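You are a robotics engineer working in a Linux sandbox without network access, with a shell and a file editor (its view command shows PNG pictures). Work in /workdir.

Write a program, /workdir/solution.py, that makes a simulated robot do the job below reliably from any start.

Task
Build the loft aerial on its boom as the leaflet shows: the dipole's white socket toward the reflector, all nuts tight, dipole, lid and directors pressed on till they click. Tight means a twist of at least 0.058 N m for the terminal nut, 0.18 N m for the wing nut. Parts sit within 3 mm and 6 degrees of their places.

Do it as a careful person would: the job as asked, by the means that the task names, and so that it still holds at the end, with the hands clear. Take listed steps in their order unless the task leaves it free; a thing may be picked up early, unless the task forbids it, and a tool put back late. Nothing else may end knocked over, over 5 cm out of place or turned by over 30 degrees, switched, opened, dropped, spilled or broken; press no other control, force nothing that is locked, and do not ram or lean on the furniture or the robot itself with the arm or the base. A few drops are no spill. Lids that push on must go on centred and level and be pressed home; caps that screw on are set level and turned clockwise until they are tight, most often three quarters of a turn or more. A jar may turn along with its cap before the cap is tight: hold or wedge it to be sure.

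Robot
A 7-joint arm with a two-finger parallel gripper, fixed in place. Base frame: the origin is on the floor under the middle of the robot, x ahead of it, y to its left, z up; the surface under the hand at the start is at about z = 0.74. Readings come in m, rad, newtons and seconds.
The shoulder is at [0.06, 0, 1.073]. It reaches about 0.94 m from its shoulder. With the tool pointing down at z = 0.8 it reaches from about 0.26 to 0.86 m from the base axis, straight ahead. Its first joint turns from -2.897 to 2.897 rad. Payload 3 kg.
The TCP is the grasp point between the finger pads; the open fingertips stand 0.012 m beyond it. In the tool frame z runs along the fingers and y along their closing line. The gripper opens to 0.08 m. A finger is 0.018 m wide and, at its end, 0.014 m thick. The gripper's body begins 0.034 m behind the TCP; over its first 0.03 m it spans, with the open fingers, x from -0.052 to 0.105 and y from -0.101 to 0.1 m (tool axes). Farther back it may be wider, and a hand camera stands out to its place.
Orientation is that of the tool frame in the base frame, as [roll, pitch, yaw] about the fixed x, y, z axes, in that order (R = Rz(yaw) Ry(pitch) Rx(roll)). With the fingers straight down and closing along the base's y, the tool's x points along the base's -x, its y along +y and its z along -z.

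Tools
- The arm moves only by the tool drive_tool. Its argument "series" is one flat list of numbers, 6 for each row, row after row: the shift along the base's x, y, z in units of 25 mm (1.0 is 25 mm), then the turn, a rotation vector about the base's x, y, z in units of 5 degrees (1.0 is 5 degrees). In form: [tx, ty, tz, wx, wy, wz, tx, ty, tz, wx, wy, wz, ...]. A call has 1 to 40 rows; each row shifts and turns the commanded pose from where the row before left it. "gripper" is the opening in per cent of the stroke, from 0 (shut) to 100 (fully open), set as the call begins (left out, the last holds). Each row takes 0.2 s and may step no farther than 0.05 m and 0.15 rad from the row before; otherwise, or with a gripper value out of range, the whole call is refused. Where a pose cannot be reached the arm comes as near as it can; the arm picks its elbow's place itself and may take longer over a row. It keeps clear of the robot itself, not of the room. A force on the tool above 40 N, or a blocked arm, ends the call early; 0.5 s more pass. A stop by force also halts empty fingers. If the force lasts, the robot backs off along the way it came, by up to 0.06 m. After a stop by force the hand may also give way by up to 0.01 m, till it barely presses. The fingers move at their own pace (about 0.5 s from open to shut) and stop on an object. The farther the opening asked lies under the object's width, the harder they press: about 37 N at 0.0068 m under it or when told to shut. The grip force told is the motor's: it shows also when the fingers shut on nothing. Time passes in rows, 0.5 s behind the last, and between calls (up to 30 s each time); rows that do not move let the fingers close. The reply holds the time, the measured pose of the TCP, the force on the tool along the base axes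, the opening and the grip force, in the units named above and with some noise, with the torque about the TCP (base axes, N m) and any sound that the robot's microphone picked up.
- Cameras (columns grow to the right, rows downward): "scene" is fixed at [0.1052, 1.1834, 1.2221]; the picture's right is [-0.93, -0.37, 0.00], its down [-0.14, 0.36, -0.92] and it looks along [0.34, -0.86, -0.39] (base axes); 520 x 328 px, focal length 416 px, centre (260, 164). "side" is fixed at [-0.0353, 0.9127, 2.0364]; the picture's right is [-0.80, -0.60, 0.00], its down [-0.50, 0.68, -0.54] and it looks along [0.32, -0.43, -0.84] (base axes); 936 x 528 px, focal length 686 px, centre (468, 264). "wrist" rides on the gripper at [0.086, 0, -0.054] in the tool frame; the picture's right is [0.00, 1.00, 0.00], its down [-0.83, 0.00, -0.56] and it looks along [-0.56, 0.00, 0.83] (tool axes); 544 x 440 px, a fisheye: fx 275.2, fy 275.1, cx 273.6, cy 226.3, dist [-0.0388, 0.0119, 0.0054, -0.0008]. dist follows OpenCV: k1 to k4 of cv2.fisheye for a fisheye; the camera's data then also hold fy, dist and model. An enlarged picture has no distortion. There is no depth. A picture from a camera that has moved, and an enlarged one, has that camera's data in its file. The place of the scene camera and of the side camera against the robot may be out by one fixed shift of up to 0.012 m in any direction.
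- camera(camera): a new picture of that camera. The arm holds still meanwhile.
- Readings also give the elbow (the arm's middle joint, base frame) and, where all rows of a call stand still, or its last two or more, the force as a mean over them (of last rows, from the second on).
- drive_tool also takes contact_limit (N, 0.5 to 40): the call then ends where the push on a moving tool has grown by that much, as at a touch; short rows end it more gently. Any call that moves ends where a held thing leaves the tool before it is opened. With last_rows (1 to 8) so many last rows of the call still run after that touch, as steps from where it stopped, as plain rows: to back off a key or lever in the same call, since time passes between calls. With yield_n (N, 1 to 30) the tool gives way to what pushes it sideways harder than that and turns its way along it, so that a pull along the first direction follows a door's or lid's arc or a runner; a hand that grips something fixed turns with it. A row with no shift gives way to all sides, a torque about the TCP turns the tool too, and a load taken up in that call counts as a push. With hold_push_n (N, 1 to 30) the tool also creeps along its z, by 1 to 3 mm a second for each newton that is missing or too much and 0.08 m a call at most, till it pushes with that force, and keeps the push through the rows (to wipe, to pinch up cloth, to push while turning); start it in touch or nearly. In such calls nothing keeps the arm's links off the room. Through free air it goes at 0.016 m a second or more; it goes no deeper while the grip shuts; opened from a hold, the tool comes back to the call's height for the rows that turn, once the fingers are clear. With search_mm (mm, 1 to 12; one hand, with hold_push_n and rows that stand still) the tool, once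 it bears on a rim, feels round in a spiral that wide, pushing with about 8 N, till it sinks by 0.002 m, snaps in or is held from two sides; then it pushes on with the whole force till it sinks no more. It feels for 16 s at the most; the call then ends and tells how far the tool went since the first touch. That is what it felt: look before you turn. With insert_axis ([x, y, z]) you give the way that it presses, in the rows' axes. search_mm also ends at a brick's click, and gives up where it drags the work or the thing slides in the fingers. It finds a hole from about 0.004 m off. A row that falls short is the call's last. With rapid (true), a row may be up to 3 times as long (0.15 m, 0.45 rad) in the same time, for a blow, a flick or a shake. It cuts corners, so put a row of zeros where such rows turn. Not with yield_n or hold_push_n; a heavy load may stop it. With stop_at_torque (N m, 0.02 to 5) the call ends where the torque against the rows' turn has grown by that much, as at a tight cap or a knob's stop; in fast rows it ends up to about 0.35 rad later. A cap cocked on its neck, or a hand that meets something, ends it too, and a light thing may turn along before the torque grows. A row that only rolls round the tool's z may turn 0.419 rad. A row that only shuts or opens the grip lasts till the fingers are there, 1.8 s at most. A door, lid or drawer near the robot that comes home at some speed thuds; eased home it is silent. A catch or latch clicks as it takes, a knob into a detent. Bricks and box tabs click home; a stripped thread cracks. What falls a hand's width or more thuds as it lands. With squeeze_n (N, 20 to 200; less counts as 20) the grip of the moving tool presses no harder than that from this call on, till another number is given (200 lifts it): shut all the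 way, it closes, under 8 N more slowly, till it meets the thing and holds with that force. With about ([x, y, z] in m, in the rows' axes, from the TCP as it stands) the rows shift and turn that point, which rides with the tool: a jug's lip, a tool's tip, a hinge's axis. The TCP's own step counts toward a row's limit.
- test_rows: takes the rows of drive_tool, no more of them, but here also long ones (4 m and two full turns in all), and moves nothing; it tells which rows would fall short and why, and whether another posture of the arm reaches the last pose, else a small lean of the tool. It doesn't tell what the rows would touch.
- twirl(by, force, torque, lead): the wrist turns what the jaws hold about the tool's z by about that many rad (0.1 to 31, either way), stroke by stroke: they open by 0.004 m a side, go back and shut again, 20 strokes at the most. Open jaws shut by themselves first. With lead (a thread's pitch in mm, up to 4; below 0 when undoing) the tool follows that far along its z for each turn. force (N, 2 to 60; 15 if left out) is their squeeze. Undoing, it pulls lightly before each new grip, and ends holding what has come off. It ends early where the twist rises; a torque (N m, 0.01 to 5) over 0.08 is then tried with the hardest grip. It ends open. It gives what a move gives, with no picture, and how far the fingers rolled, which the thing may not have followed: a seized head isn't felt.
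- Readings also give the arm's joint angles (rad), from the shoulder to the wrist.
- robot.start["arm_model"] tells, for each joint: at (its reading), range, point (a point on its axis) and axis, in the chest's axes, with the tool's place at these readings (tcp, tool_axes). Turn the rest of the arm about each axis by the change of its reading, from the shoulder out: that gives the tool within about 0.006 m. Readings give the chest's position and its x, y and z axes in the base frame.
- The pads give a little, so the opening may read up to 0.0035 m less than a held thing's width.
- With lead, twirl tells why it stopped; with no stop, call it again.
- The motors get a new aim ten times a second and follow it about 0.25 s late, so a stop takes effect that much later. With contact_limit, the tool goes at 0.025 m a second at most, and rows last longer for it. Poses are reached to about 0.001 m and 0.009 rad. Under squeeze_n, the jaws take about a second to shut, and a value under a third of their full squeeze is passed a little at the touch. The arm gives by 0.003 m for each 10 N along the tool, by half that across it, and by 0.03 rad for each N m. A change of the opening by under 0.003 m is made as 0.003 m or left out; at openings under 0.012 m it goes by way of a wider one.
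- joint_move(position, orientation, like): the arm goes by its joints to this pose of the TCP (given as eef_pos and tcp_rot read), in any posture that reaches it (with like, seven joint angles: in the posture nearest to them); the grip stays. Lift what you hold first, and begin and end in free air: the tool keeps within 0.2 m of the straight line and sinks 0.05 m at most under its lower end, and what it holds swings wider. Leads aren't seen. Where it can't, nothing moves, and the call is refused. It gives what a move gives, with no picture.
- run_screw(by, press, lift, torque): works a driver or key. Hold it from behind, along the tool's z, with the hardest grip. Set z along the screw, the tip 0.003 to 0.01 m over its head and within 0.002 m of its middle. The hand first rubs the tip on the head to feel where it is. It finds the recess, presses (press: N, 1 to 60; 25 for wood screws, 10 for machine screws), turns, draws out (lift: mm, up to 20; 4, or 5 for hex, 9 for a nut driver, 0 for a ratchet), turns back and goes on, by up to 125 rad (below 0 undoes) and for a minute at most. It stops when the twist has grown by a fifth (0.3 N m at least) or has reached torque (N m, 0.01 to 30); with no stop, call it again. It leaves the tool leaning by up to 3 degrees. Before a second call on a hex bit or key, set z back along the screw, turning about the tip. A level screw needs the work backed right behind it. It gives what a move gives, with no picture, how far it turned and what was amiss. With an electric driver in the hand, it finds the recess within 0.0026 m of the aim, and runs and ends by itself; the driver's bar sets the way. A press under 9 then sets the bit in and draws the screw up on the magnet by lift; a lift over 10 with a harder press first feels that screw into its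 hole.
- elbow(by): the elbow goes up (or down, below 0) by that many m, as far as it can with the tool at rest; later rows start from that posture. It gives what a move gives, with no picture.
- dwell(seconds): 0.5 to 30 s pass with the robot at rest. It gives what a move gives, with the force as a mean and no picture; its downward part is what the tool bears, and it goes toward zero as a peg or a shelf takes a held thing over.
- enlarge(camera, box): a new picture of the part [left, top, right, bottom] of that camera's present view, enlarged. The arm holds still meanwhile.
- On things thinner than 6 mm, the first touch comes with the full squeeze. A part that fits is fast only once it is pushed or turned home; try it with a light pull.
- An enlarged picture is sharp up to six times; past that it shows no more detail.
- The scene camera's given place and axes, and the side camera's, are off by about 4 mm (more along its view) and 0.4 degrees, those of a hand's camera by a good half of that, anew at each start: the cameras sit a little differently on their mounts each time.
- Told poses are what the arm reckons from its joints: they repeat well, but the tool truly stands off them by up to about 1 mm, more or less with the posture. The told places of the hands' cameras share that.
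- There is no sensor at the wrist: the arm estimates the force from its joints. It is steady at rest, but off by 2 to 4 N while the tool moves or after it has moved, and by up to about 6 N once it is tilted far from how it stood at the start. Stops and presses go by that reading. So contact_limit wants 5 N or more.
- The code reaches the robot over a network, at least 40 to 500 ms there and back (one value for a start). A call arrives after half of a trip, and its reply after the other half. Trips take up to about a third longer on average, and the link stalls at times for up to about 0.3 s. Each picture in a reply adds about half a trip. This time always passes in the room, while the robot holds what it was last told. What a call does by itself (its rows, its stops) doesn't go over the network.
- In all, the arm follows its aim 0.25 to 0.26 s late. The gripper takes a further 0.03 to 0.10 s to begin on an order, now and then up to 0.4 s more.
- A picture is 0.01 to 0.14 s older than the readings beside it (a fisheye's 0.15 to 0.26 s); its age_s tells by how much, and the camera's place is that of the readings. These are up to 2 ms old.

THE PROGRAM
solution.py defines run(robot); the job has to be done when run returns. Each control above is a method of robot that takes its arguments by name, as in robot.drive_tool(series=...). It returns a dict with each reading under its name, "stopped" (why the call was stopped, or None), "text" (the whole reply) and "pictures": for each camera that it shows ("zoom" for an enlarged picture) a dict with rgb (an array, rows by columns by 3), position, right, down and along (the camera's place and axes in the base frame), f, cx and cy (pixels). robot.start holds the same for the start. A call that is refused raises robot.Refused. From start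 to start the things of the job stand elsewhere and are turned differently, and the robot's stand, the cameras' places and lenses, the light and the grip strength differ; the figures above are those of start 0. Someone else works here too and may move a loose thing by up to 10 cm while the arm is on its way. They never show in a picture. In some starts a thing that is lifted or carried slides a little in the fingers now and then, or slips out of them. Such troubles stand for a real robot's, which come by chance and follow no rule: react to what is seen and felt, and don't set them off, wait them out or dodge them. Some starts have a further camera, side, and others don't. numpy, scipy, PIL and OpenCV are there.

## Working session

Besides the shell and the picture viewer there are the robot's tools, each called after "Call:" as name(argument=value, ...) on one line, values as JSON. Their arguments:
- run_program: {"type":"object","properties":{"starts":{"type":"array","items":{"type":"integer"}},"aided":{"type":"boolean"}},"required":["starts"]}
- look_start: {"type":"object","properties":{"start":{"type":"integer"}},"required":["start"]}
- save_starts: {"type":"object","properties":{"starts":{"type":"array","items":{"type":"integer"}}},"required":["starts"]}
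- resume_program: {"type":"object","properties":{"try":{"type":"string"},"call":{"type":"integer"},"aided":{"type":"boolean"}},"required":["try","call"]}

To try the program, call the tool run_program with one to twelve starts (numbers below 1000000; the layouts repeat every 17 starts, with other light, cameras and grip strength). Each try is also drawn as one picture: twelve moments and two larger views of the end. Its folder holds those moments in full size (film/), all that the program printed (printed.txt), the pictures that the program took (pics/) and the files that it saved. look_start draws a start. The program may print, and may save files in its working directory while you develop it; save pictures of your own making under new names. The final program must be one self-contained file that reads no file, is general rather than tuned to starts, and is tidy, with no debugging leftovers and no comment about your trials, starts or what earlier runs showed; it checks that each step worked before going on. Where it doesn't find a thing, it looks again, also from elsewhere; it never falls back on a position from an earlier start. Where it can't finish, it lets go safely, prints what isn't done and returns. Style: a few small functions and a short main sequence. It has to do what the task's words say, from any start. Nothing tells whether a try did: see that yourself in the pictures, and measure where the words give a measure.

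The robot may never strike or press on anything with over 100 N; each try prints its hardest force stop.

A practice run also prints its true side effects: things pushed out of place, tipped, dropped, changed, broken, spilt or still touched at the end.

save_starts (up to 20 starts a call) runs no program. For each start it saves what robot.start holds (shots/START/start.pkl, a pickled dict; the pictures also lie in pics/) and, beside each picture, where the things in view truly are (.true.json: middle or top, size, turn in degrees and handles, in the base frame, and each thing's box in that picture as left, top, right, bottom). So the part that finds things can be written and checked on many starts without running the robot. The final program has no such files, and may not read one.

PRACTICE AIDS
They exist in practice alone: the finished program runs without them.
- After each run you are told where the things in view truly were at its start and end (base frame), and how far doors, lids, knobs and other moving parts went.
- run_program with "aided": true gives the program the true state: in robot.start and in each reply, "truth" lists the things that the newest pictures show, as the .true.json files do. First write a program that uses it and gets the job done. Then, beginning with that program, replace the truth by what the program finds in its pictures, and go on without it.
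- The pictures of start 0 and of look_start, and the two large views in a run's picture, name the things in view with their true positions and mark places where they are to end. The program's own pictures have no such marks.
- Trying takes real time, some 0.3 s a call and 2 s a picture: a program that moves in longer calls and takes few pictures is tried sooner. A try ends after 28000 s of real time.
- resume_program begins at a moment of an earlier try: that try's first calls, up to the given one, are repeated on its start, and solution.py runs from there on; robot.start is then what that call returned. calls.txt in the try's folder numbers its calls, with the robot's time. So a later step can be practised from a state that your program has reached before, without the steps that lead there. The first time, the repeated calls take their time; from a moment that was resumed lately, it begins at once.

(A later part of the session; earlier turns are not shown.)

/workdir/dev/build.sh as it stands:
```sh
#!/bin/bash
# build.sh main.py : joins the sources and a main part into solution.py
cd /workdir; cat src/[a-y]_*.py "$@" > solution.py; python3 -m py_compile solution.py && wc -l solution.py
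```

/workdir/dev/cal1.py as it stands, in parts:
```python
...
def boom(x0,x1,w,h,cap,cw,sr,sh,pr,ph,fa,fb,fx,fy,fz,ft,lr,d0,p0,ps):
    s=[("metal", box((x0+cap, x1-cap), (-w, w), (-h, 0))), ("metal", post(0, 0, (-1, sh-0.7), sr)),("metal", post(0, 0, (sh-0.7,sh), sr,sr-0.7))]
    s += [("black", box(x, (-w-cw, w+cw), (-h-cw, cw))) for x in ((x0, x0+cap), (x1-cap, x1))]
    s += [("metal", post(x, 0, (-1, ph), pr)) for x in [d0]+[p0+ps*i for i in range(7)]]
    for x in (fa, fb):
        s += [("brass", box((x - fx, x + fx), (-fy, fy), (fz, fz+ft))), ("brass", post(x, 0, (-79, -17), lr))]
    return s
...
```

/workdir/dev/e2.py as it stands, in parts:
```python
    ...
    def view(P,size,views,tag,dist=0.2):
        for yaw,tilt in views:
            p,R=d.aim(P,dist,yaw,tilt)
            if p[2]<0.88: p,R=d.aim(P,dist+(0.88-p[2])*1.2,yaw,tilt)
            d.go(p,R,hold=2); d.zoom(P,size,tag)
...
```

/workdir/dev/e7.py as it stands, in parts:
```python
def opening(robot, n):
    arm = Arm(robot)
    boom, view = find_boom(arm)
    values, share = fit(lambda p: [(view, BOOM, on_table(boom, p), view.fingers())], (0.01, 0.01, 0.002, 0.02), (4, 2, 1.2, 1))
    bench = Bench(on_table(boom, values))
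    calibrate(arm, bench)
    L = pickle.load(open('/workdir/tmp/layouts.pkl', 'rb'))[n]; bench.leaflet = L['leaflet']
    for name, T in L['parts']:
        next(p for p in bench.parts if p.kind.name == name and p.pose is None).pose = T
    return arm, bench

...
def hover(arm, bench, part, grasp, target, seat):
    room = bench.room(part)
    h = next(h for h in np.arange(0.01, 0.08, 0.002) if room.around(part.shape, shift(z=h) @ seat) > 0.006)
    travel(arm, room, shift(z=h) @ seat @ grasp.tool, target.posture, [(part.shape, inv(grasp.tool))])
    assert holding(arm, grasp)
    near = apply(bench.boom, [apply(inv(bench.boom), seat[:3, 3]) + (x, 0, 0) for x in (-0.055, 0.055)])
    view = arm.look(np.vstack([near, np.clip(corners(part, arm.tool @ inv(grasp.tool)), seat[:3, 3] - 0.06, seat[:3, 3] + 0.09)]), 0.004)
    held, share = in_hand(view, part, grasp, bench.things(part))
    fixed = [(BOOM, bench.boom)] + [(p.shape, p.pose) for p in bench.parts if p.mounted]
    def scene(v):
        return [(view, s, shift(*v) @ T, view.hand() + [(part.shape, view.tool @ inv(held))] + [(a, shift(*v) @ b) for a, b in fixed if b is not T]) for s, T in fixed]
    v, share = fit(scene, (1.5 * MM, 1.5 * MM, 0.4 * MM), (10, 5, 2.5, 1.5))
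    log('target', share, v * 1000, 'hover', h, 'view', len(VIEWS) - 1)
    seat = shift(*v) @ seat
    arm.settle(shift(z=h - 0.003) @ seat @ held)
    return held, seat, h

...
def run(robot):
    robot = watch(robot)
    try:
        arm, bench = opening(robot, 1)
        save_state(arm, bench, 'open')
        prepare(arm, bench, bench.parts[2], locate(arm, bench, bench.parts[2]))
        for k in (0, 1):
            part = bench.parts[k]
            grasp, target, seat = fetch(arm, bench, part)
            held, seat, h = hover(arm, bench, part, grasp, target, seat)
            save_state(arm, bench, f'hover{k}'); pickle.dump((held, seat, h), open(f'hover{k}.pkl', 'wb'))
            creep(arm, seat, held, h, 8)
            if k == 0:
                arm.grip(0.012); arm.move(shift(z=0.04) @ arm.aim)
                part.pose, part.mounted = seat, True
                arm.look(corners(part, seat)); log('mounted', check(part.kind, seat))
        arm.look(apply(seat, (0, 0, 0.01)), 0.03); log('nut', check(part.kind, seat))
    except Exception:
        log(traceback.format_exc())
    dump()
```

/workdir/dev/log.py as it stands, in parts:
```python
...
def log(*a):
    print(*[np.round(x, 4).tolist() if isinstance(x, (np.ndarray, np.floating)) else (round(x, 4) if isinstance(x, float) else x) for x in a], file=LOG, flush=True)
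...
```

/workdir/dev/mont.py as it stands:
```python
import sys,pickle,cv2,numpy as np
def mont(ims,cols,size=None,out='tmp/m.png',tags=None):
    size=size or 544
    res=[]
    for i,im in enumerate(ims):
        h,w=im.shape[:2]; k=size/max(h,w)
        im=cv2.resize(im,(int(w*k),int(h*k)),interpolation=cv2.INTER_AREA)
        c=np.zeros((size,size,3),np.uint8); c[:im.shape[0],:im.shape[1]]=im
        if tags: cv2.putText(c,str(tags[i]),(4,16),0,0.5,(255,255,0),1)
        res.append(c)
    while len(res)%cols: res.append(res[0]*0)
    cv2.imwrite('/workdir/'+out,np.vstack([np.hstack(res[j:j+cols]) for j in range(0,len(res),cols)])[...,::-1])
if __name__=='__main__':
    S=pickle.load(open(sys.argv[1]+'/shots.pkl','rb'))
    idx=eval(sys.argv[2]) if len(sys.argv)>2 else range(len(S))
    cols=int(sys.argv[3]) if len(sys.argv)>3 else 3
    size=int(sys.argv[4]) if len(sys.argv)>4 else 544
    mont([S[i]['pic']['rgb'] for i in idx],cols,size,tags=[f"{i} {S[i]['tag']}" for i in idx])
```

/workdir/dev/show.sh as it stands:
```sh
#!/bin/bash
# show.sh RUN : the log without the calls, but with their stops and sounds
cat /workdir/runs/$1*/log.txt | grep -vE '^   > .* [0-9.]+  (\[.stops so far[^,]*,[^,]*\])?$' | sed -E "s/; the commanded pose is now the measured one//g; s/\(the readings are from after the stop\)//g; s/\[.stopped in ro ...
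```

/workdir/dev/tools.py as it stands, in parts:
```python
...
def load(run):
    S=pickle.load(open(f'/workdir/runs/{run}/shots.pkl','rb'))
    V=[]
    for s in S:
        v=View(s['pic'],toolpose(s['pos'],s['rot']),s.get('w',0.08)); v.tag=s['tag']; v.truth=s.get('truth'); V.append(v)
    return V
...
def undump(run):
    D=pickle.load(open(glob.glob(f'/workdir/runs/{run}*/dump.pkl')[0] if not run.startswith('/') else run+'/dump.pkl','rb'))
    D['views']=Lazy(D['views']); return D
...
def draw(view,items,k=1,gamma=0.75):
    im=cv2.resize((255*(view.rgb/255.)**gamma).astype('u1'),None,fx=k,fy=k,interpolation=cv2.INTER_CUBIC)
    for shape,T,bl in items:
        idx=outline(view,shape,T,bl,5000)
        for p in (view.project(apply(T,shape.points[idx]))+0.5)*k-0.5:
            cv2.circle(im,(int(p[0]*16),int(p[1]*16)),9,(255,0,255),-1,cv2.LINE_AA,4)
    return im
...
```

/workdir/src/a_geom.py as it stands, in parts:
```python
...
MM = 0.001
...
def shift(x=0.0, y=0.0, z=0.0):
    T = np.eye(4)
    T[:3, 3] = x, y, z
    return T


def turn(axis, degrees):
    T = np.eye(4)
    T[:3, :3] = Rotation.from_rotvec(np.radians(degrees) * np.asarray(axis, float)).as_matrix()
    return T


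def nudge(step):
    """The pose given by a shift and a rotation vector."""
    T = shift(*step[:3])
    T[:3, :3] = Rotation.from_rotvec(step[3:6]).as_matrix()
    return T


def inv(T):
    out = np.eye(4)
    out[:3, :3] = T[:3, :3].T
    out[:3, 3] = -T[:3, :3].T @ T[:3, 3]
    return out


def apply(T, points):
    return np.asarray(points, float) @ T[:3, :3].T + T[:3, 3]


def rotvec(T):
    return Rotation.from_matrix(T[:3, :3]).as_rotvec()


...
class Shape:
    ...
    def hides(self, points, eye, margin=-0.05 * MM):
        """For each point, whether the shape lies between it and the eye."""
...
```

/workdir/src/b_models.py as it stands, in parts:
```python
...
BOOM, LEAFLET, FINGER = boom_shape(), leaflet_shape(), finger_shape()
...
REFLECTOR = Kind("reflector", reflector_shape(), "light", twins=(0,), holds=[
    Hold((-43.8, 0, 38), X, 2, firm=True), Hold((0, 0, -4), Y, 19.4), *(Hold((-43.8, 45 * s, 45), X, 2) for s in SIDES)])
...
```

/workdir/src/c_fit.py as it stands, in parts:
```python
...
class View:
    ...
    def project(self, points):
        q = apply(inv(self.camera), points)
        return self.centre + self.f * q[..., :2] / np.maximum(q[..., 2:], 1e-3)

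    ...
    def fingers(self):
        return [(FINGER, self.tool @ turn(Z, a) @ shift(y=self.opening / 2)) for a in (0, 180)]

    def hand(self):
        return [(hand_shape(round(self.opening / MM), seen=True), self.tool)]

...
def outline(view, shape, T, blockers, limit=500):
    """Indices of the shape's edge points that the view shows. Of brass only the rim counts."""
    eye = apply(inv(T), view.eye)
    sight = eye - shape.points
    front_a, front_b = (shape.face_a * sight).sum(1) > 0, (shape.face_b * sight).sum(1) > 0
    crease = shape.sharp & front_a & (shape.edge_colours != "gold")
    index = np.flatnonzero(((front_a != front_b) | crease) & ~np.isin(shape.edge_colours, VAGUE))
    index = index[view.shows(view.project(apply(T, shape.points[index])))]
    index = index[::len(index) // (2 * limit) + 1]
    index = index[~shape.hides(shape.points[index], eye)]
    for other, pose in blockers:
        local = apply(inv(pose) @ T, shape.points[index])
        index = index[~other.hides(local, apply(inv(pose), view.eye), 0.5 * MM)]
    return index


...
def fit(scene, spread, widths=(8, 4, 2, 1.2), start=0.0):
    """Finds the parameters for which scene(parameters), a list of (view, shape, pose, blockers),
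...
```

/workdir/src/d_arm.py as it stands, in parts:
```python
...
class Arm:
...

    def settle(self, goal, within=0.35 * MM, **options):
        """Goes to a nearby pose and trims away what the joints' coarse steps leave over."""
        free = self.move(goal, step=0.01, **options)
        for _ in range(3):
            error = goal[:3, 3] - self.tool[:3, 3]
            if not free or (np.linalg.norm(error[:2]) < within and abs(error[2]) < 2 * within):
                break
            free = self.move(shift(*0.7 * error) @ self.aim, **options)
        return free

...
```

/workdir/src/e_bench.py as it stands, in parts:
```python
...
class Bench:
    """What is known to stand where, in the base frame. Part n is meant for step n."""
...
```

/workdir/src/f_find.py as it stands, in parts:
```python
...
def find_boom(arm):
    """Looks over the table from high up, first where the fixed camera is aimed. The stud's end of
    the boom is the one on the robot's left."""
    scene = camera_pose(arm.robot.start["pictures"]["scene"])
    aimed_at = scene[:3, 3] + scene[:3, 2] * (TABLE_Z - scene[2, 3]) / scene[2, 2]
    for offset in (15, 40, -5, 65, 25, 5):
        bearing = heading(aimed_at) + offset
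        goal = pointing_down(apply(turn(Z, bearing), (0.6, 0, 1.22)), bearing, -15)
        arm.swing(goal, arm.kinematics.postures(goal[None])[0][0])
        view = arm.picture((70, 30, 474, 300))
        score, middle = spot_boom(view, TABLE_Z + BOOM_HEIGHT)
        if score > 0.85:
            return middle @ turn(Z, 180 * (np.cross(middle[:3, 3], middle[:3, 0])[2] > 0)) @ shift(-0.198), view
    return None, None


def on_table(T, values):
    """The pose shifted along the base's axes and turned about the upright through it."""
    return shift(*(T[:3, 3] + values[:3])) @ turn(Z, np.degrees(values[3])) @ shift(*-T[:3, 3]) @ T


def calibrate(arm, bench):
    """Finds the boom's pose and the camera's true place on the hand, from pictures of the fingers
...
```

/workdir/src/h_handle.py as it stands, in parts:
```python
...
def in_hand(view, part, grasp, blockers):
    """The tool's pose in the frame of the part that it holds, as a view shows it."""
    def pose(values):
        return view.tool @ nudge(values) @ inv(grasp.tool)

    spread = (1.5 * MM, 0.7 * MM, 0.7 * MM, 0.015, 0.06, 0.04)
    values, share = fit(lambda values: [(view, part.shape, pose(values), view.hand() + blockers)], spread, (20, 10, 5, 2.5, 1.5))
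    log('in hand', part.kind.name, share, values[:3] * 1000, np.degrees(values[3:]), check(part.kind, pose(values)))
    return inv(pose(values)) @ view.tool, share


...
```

```bash
cd /workdir; cat > tmp/a.py <<'E'
exec(open('/workdir/dev/tools.py').read())
D=undump('015_start222'); V=D['views']; v=V[15]
held,seat,h=pickle.load(open('/workdir/runs/015_start222/hover0.pkl','rb'))
T=v.tool@inv(held)
mont([v.rgb, draw(v,[(REFLECTOR.shape,T,v.hand()),(BOOM,seat,v.hand()+[(REFLECTOR.shape,T)])],k=2), V[14].rgb],3,600)
print(rotvec(inv(seat)@T)*57.3,(inv(seat)@T)[:3,3])
E
python3 tmp/a.py; grep -B12 -A8 "^CREEP" runs/015*/log.txt | cut -c1-170
```

```text
[ 3.6156  0.6774 -0.6447] [-0.0004  0.003   0.0459]
   > 138.3 drive_tool {'series': 1} p [0.1507, 0.6562, 0.9035] F [-0.7, -0.5, 0.5] Tz 0.07 w 0.0018 32.1  
in hand reflector 0.8524 [-1.626, 0.1136, -0.4046] [-0.5457, -3.2723, 0.6705] [true d [1.2, 1.9, -0.5] tilt 0 yaw -45.0 vs -45.7]
target 0.9712 [0.8417, -0.5989, 0.2574] hover 0.046 view 15
   > 139.5 drive_tool {'series': 1} p [0.1498, 0.6537, 0.8996] F [1.0, 0.3, 0.9] Tz 0.13 w 0.0018 32.0  
   > 140.4 drive_tool {'series': 1} p [0.1499, 0.6538, 0.8999] F [0.3, 1.2, -0.8] Tz 0.15 w 0.0018 32.0  
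   > 141.3 drive_tool {'series': 1} p [0.1505, 0.6546, 0.9004] F [0.3, 0.3, -1.5] Tz 0.14 w 0.0018 32.1  
   > 142.2 drive_tool {'series': 1} p [0.1504, 0.6546, 0.9002] F [0.1, 0.4, -1.4] Tz 0.15 w 0.0018 32.0  
STATE hover0 calls 79 views 16
   > 143.5 drive_tool {'series': 3} p [0.1504, 0.6546, 0.9002] F [0.1, 0.3, -1.5] Tz 0.15 w 0.0018 32.1  
   > 144.8 drive_tool {'series': 3} p [0.1506, 0.6547, 0.8977] F [1.7, -0.4, 0.1] Tz 0.08 w 0.0018 32.1  
   > 146.0 drive_tool {'series': 3} p [0.1506, 0.6549, 0.8976] F [1.3, -1.7, 4.9] Tz 0.07 w 0.0018 32.2  
   > 147.3 drive_tool {'series': 3} p [0.1504, 0.655, 0.8975] F [0.2, -2.1, 10.2] Tz 0.13 w 0.0018 32.0  
CREEP 40.4:2 40.3:6 40.2:12 xy [0.3789, 0.9773] f [0.1, -2.4, 11.7]
   > 149.9 drive_tool {'series': 4, 'gripper': 15.0} p [0.1505, 0.6549, 0.8979] F [0.0, -0.4, -0.8] Tz 0.09 w 0.0117 0.1  
   > 151.1 drive_tool {'series': 2} p [0.1502, 0.6547, 0.9316] F [1.1, 0.7, 0.5] Tz -0.04 w 0.0117 0.0  
mounted [true d [21.5, 22.6, -25.5] tilt 38 yaw -47.0 vs -45.0]
   > 154.5 drive_tool {'series': 12} p [0.1344, 0.4677, 0.8689] F [0.0, 2.1, -0.3] Tz 0.17 w 0.0117 0.0  
   > 155.6 drive_tool {'series': 1} p [0.1344, 0.4686, 0.8449] F [1.4, 0.3, -1.1] Tz 0.09 w 0.0117 0.2 stopped in row 1: the force on the tool passed its limit at 40 N (t
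PREP wing nut hold 1 twist 0 lean -48.0 34.5854
   > 158.2 drive_tool {'series': 13} p [0.0953, 0.4746, 0.8313] F [-0.3, 0.8, -2.6] Tz 0.33 w 0.0117 0.1 stopped in row 9: the force on the tool passed its limit at 45 N 
   > 159.9 drive_tool {'series': 5} p [0.1076, 0.4487, 0.7898] F [-0.3, 1.7, -0.1] Tz 0.27 w 0.0117 0.0  ['stops so far: 2, the hardest at 45 N']
```

View /workdir/tmp/m.png

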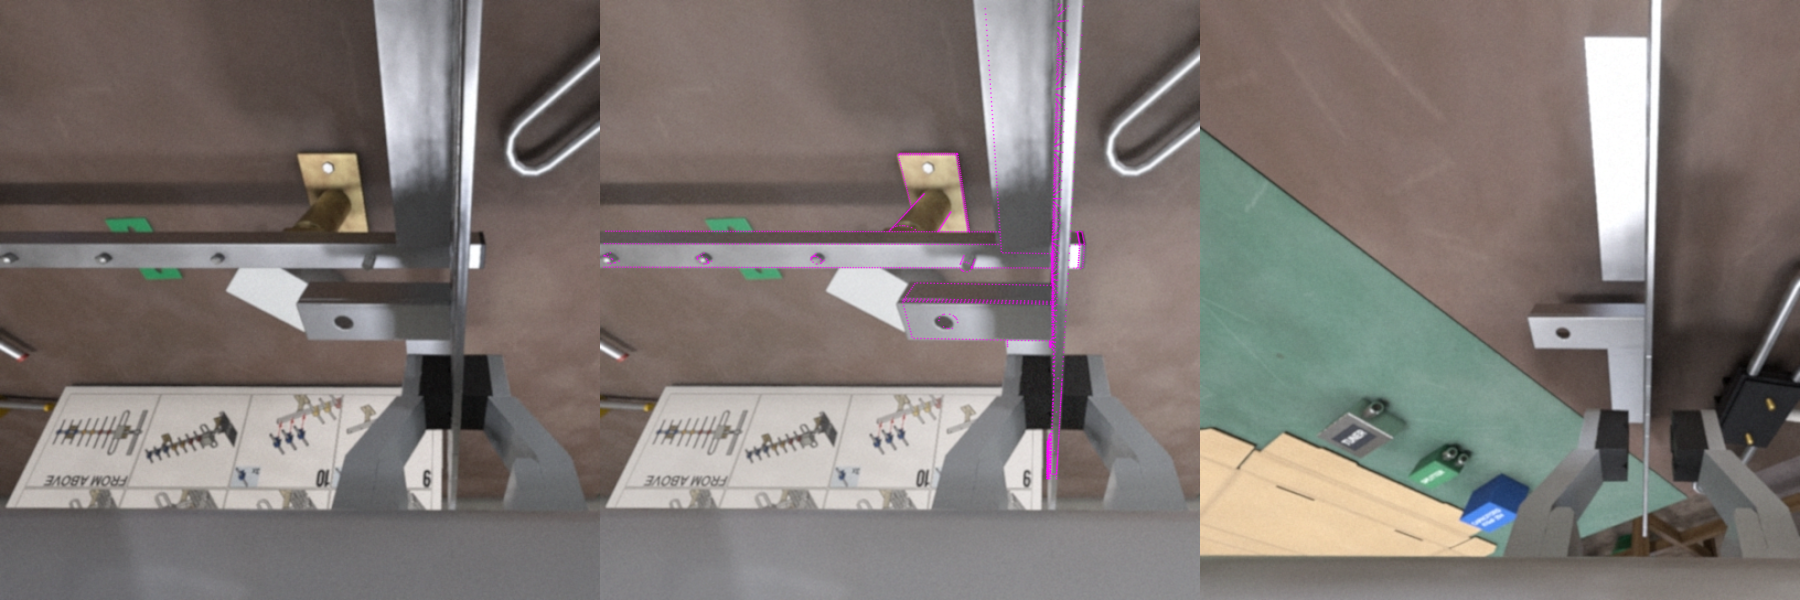

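```bash
cd /workdir; python3 - <<'E'
s=open('src/c_fit.py').read()
s=s.replace("""    index = index[::len(index) // (2 * limit) + 1]
    index = index[~shape.hides(shape.points[index], eye)]
""","""    index = index[::len(index) // (3 * limit) + 1]
    index = index[~shape.hides(shape.points[index], eye)]
    index = index[np.unique(view.project(apply(T, shape.points[index])) // 4, axis=0, return_index=True)[1]]
""")
open('src/c_fit.py','w').write(s)
E
cat > tmp/a.py <<'E'
exec(open('/workdir/dev/tools.py').read())
D=undump('015_start222'); V=D['views']; v=V[15]
held,seat,h=pickle.load(open('/workdir/runs/015_start222/hover0.pkl','rb'))
G=nudge(np.r_[np.array([-1.626, 0.1136, -0.4046])*MM,np.radians([-0.5457, -3.2723, 0.6705])]); G=held@G
ims=[]
for spread,w in (((0.7*MM,0.4*MM,0.4*MM,0.006,0.004,0.012),(5,2.5,1.5,1.2)),((1.5*MM,0.7*MM,0.7*MM,0.015,0.06,0.04),(5,2.5,1.5,1.2)),((1.5*MM,0.7*MM,0.7*MM,0.015,0.06,0.04),(20,10,5,2.5,1.5))):
    pose=lambda a:v.tool@nudge(a)@inv(G)
    a,sh=fit(lambda a:[(v,REFLECTOR.shape,pose(a),v.hand())],spread,w); print(sh,a[:3]*1000,np.degrees(a[3:]))
    ims.append(draw(v,[(REFLECTOR.shape,pose(a),v.hand())],k=2)[:900,400:1000])
mont(ims,3,640)
E
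python3 tmp/a.py
```

```text
0.6006825938566553 [-0.4262  0.146  -0.1696] [ 0.2598 -0.0078  0.2573]
0.7262773722627737 [-1.5904  0.2457 -0.4629] [-0.171  -2.7031  0.426 ]
0.7870036101083032 [-1.5953  0.1603 -0.5164] [-0.1407 -2.7303  0.5094]
```

View /workdir/tmp/m.png

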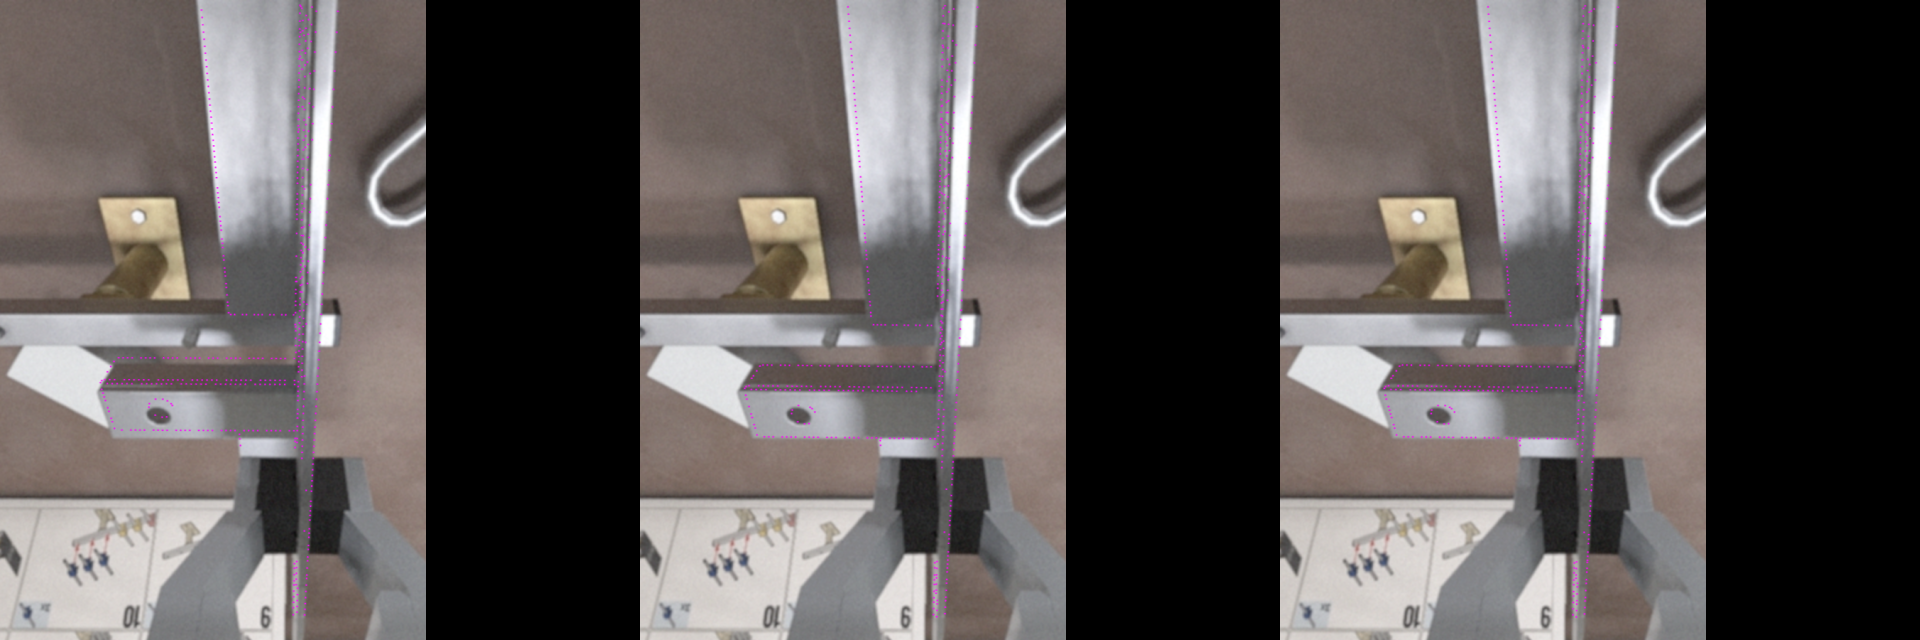

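```bash
cd /workdir; cat > tmp/a.py <<'E'
exec(open('/workdir/dev/tools.py').read())
D=undump('015_start222'); V=D['views']
S=pickle.load(open('/workdir/runs/015_start222/state_hover0.pkl','rb')); T=S['parts'][0][0]
ims=[]
for i in (13,14):
    v=V[i]; im=draw(v,[(REFLECTOR.shape,T,v.hand())],k=3); c=(v.project(apply(T,(-0.02,0,0)))*3).astype(int)
    ims.append(im[max(0,c[1]-400):c[1]+300,max(0,c[0]-350):c[0]+350])
mont(ims,2,800)
E
python3 tmp/a.py; grep -A14 "gripped 1.8 2.0 .-0.179" runs/015*/log.txt | cut -c1-150
```

```text
gripped 1.8 2.0 [-0.179, -0.3513, -0.2301]
   > 129.9 drive_tool {'series': 6, 'contact_limit': 12} p [0.0582, 0.7582, 0.8513] F [0.6, 1.2, -3.4] Tz 0.04 w 0.0018 31.8  
   > 135.9 drive_tool {'series': 26} p [0.1501, 0.6554, 0.9181] F [-0.6, 1.7, -1.2] Tz 0.05 w 0.0018 32.0  
   > 137.4 joint_move {} p [0.1502, 0.6565, 0.9197] F [1.2, 0.2, -2.4] Tz -0.04 w 0.0018 32.0  
   > 138.3 drive_tool {'series': 1} p [0.1507, 0.6562, 0.9035] F [-0.7, -0.5, 0.5] Tz 0.07 w 0.0018 32.1  
in hand reflector 0.8524 [-1.626, 0.1136, -0.4046] [-0.5457, -3.2723, 0.6705] [true d [1.2, 1.9, -0.5] tilt 0 yaw -45.0 vs -45.7]
target 0.9712 [0.8417, -0.5989, 0.2574] hover 0.046 view 15
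   > 139.5 drive_tool {'series': 1} p [0.1498, 0.6537, 0.8996] F [1.0, 0.3, 0.9] Tz 0.13 w 0.0018 32.0  
   > 140.4 drive_tool {'series': 1} p [0.1499, 0.6538, 0.8999] F [0.3, 1.2, -0.8] Tz 0.15 w 0.0018 32.0  
   > 141.3 drive_tool {'series': 1} p [0.1505, 0.6546, 0.9004] F [0.3, 0.3, -1.5] Tz 0.14 w 0.0018 32.1  
   > 142.2 drive_tool {'series': 1} p [0.1504, 0.6546, 0.9002] F [0.1, 0.4, -1.4] Tz 0.15 w 0.0018 32.0  
STATE hover0 calls 79 views 16
   > 143.5 drive_tool {'series': 3} p [0.1504, 0.6546, 0.9002] F [0.1, 0.3, -1.5] Tz 0.15 w 0.0018 32.1  
   > 144.8 drive_tool {'series': 3} p [0.1506, 0.6547, 0.8977] F [1.7, -0.4, 0.1] Tz 0.08 w 0.0018 32.1  
   > 146.0 drive_tool {'series': 3} p [0.1506, 0.6549, 0.8976] F [1.3, -1.7, 4.9] Tz 0.07 w 0.0018 32.2  
```

View /workdir/tmp/m.png

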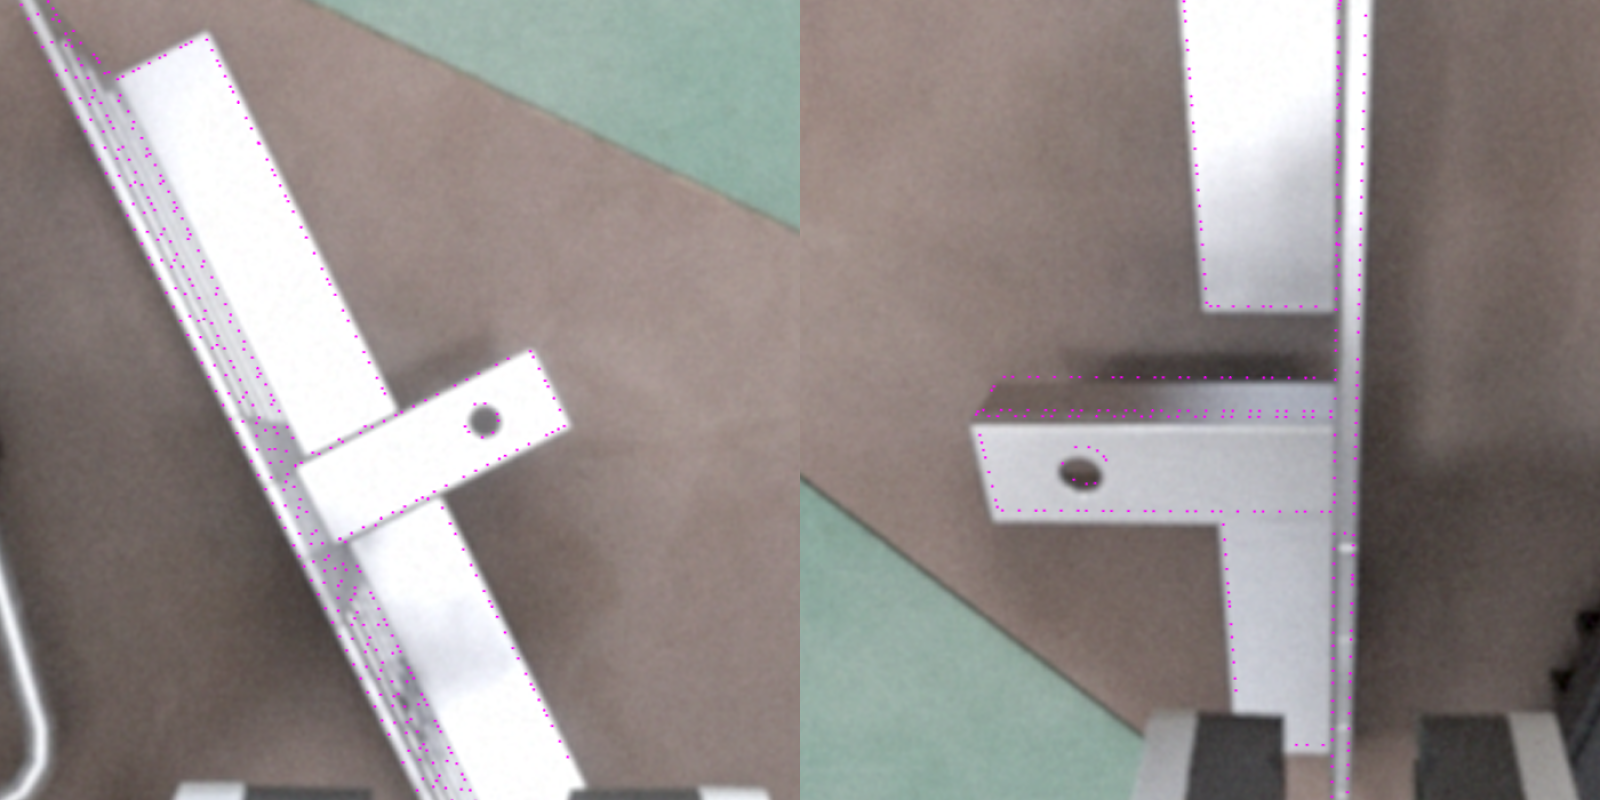

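```bash
cd /workdir; python3 - <<'E'
s=open('src/f_find.py').read()
s=s.replace("""            return middle @ turn(Z, 180 * (np.cross(middle[:3, 3], middle[:3, 0])[2] > 0)) @ shift(-0.198), view
    return None, None
""","""            boom = middle @ turn(Z, 180 * (np.cross(middle[:3, 3], middle[:3, 0])[2] > 0)) @ shift(-0.198)
            values, _ = fit(lambda at: [(view, BOOM, on_table(boom, at), view.fingers())], (0.01, 0.01, 1e-5, 0.02), (4, 2, 1.2, 1))
            return on_table(boom, values)
    return None
""")
open('src/f_find.py','w').write(s)
s=open('dev/e7.py').read()
a=s.index("    boom, view = find_boom"); b=s.index("    calibrate(arm")
s=s[:a]+"    bench = Bench(find_boom(arm))\n"+s[b:]
s=s.replace("    calibrate(arm, bench)\n","    log('cal', calibrate(arm, bench), bench.boom[:3, 3], arm.correction[:3, 3] * 1000, rotvec(arm.correction) * 1000)\n")
s=s.replace("arm.settle(shift(z=h - 0.003) @ seat @ held)","arm.settle(shift(z=h - 0.003) @ seat @ held, apply(inv(held), (0, 0, part.shape.low[2])))")
s=s.replace("            if k == 0:\n","            if k == 0:\n                assert (arm.tool @ inv(held) - seat)[2, 3] < 0.002\n")
open('dev/e7.py','w').write(s)
s=open('src/d_arm.py').read()
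s=s.replace('''    def settle(self, goal, within=0.35 * MM, **options):
        """Goes to a nearby pose and trims away what the joints' coarse steps leave over."""''','''    def settle(self, goal, point=(0, 0, 0), within=0.35 * MM, **options):
        """Goes to a nearby pose and trims away, at a point of the tool, what the joints' coarse steps leave over."""''')
s=s.replace("error = goal[:3, 3] - self.tool[:3, 3]","error = apply(goal, point) - apply(self.tool, point)")
open('src/d_arm.py','w').write(s)
s=open('src/h_handle.py').read()
s=s.replace("spread = (1.5 * MM, 0.7 * MM, 0.7 * MM, 0.015, 0.06, 0.04)","spread = (1.0 * MM, 0.4 * MM, 0.5 * MM, 0.008, 0.006, 0.012)").replace("(20, 10, 5, 2.5, 1.5))","(10, 5, 2.5, 1.5))")
open('src/h_handle.py','w').write(s)
E
dev/build.sh dev/log.py dev/e7.py
```

```text
1286 solution.py
```

Call:
run_program(starts=[222], aided=true)

```text
start 222: the program ran to its end; ended at 170 s after 103 calls; force stops 0; side effects: ae reflector is still touched; picture: runs/016_start222/film.png
truly, at the start (base frame, m): matching board middle [0.354, 0.51, 0.747], turned -43.0 degrees; reflector screen middle [0.107, 0.833, 0.785], turned 136.0 degrees; long director middle [0.54, 0.386, 0.75], turned 156.0 degrees; long director middle [0.695, 0.307, 0.754], turned 51.0 degrees; medium director middle [0.559, 0.245, 0.75], turned -46.0 degrees; medium director middle [0.702, 0.45, 0.75], turned -142.0 degrees; short director middle [0.468, 0.114, 0.754], turned 60.0 degrees; short director middle [0.63, 0.173, 0.75], turned 62.0 degrees; short director middle [0.296, 0.388, 0.75], turned -90.0 degrees; folded dipole middle [0.166, 0.715, 0.758], turned 126.0 degrees; terminal nut middle [0.378, 0.212, 0.747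], turned -96.0 degrees; terminal nut middle [0.289, 0.267, 0.747], turned 10.0 degrees; junction lid middle [0.29, 0.61, 0.755], turned -176.0 degrees; wing nut middle [0.101, 0.451, 0.747], turned 52.0 degrees; aerial leaflet middle [0.524, 0.722, 0.873], turned -45.0 degrees
truly, at the end (base frame, m): matching board middle [0.354, 0.51, 0.747], turned -43.0 degrees; reflector screen middle [0.172, 0.634, 0.835], turned -45.0 degrees; long director middle [0.54, 0.386, 0.75], turned 156.0 degrees; long director middle [0.695, 0.307, 0.754], turned 51.0 degrees; medium director middle [0.559, 0.245, 0.75], turned -46.0 degrees; medium director middle [0.702, 0.45, 0.75], turned -142.0 degrees; short director middle [0.468, 0.114, 0.754], turned 60.0 degrees; short director middle [0.63, 0.173, 0.75], turned 62.0 degrees; short director middle [0.296, 0.388, 0.75], turned -90.0 degrees; folded dipole middle [-0.015, 0.662, 0.758], turned 86.0 degrees; terminal nut middle [0.378, 0.212, 0.747], turned -96.0 degrees; terminal nut middle [0.289, 0.267, 0.747], turned 10.0 degrees; junction lid middle [0.29, 0.61, 0.755], turned -176.0 degrees; wing nut middle [0.101, 0.451, 0.747], turned 52.0 degrees; aerial leaflet middle [0.524, 0.722, 0.873], turned -45.0 degrees; splitter middle [-0.14, 0.932, 0.75], turned -47.0 degrees
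```

```bash
cd /workdir; dev/show.sh 016 330
```

```text
cal 0.8785 [0.1817, 0.6253, 0.8204] [-2.3072, 3.5704, -4.9091] [0.9936, -4.2166, -4.7825]
STATE open calls 16 views 9
locate dipole q 0.5774999856948853 sight 0.9991000294685364 share 0.9884 moved 1.6107 z 1.0 [true d [1.9, -0.8, 0.4] tilt 0 yaw 126.0 vs 126.2]
PREP dipole hold 10 twist 0 lean -50.0 -50.0
standoff 0.9196 [-1.4779, -0.4077, -0.0029] 0.4018 [true d [0.5, -1.2, 0.4] tilt 0 yaw 126.0 vs 126.6]
gripped 39.6 40.0 [-0.6597, 0.2692, -0.0858]
down [0.4443, 0.2324, 0.8142]
locate reflector q 0.8830999732017517 sight 0.9988999962806702 share 0.782 moved 0.4837 z 1.0 [true d [0.5, -0.2, 0.4] tilt 0 yaw 136.0 vs 136.6]
PREP reflector hold 0 twist 0 lean 16.0 16.0
standoff 0.7665 [0.0596, 0.4904, 0.0063] 0.1998 [true d [0.5, 0.2, 0.4] tilt 0 yaw 136.0 vs 136.4]
gripped 1.8 2.0 [-0.04, 0.6005, -0.2872]
down [0.207, -0.049, 0.4128]
locate reflector q 0.9003999829292297 sight 0.9534000158309937 share 0.8063 moved 1.2263 z 1.0 [true d [1.5, -0.7, 0.4] tilt 0 yaw 97.0 vs 96.7]
standoff 0.8426 [-0.5617, 0.1107, 0.0094] 0.0494 [true d [0.9, -0.6, 0.4] tilt 0 yaw 97.0 vs 96.6]
gripped 1.8 2.0 [-0.4982, 0.4976, -0.0868]
in hand reflector 0.8489 [-1.7191, -0.2829, -0.5045] [0.2841, -0.1169, -0.0475] [true d [0.5, -0.2, 1.1] tilt 0 yaw -45.0 vs -44.7]
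target 0.9779 [0.6397, -0.6548, 0.0639] hover 0.046 view 15
STATE hover0 calls 84 views 16
CREEP 40.5:-0 40.5:5 33.8:0 30.7:1 28.0:1 24.9:2 21.8:-1 19.1:-0 16.2:-0 13.0:-0 11.7:-0 11.2:1 11.2:1 11.0:4 11.0:4 11.0:6 10.9:8 10.5:8 xy [0.4014, 0.6417] f [-1.3, -1.3, 8.3]
Traceback (most recent call last):
  File "solution.py", line 1279, in run
    assert (arm.tool @ inv(held) - seat)[2, 3] < 0.002
           ^^^^^^^^^^^^^^^^^^^^^^^^^^^^^^^^^^^^^^^^^^^
AssertionError
```

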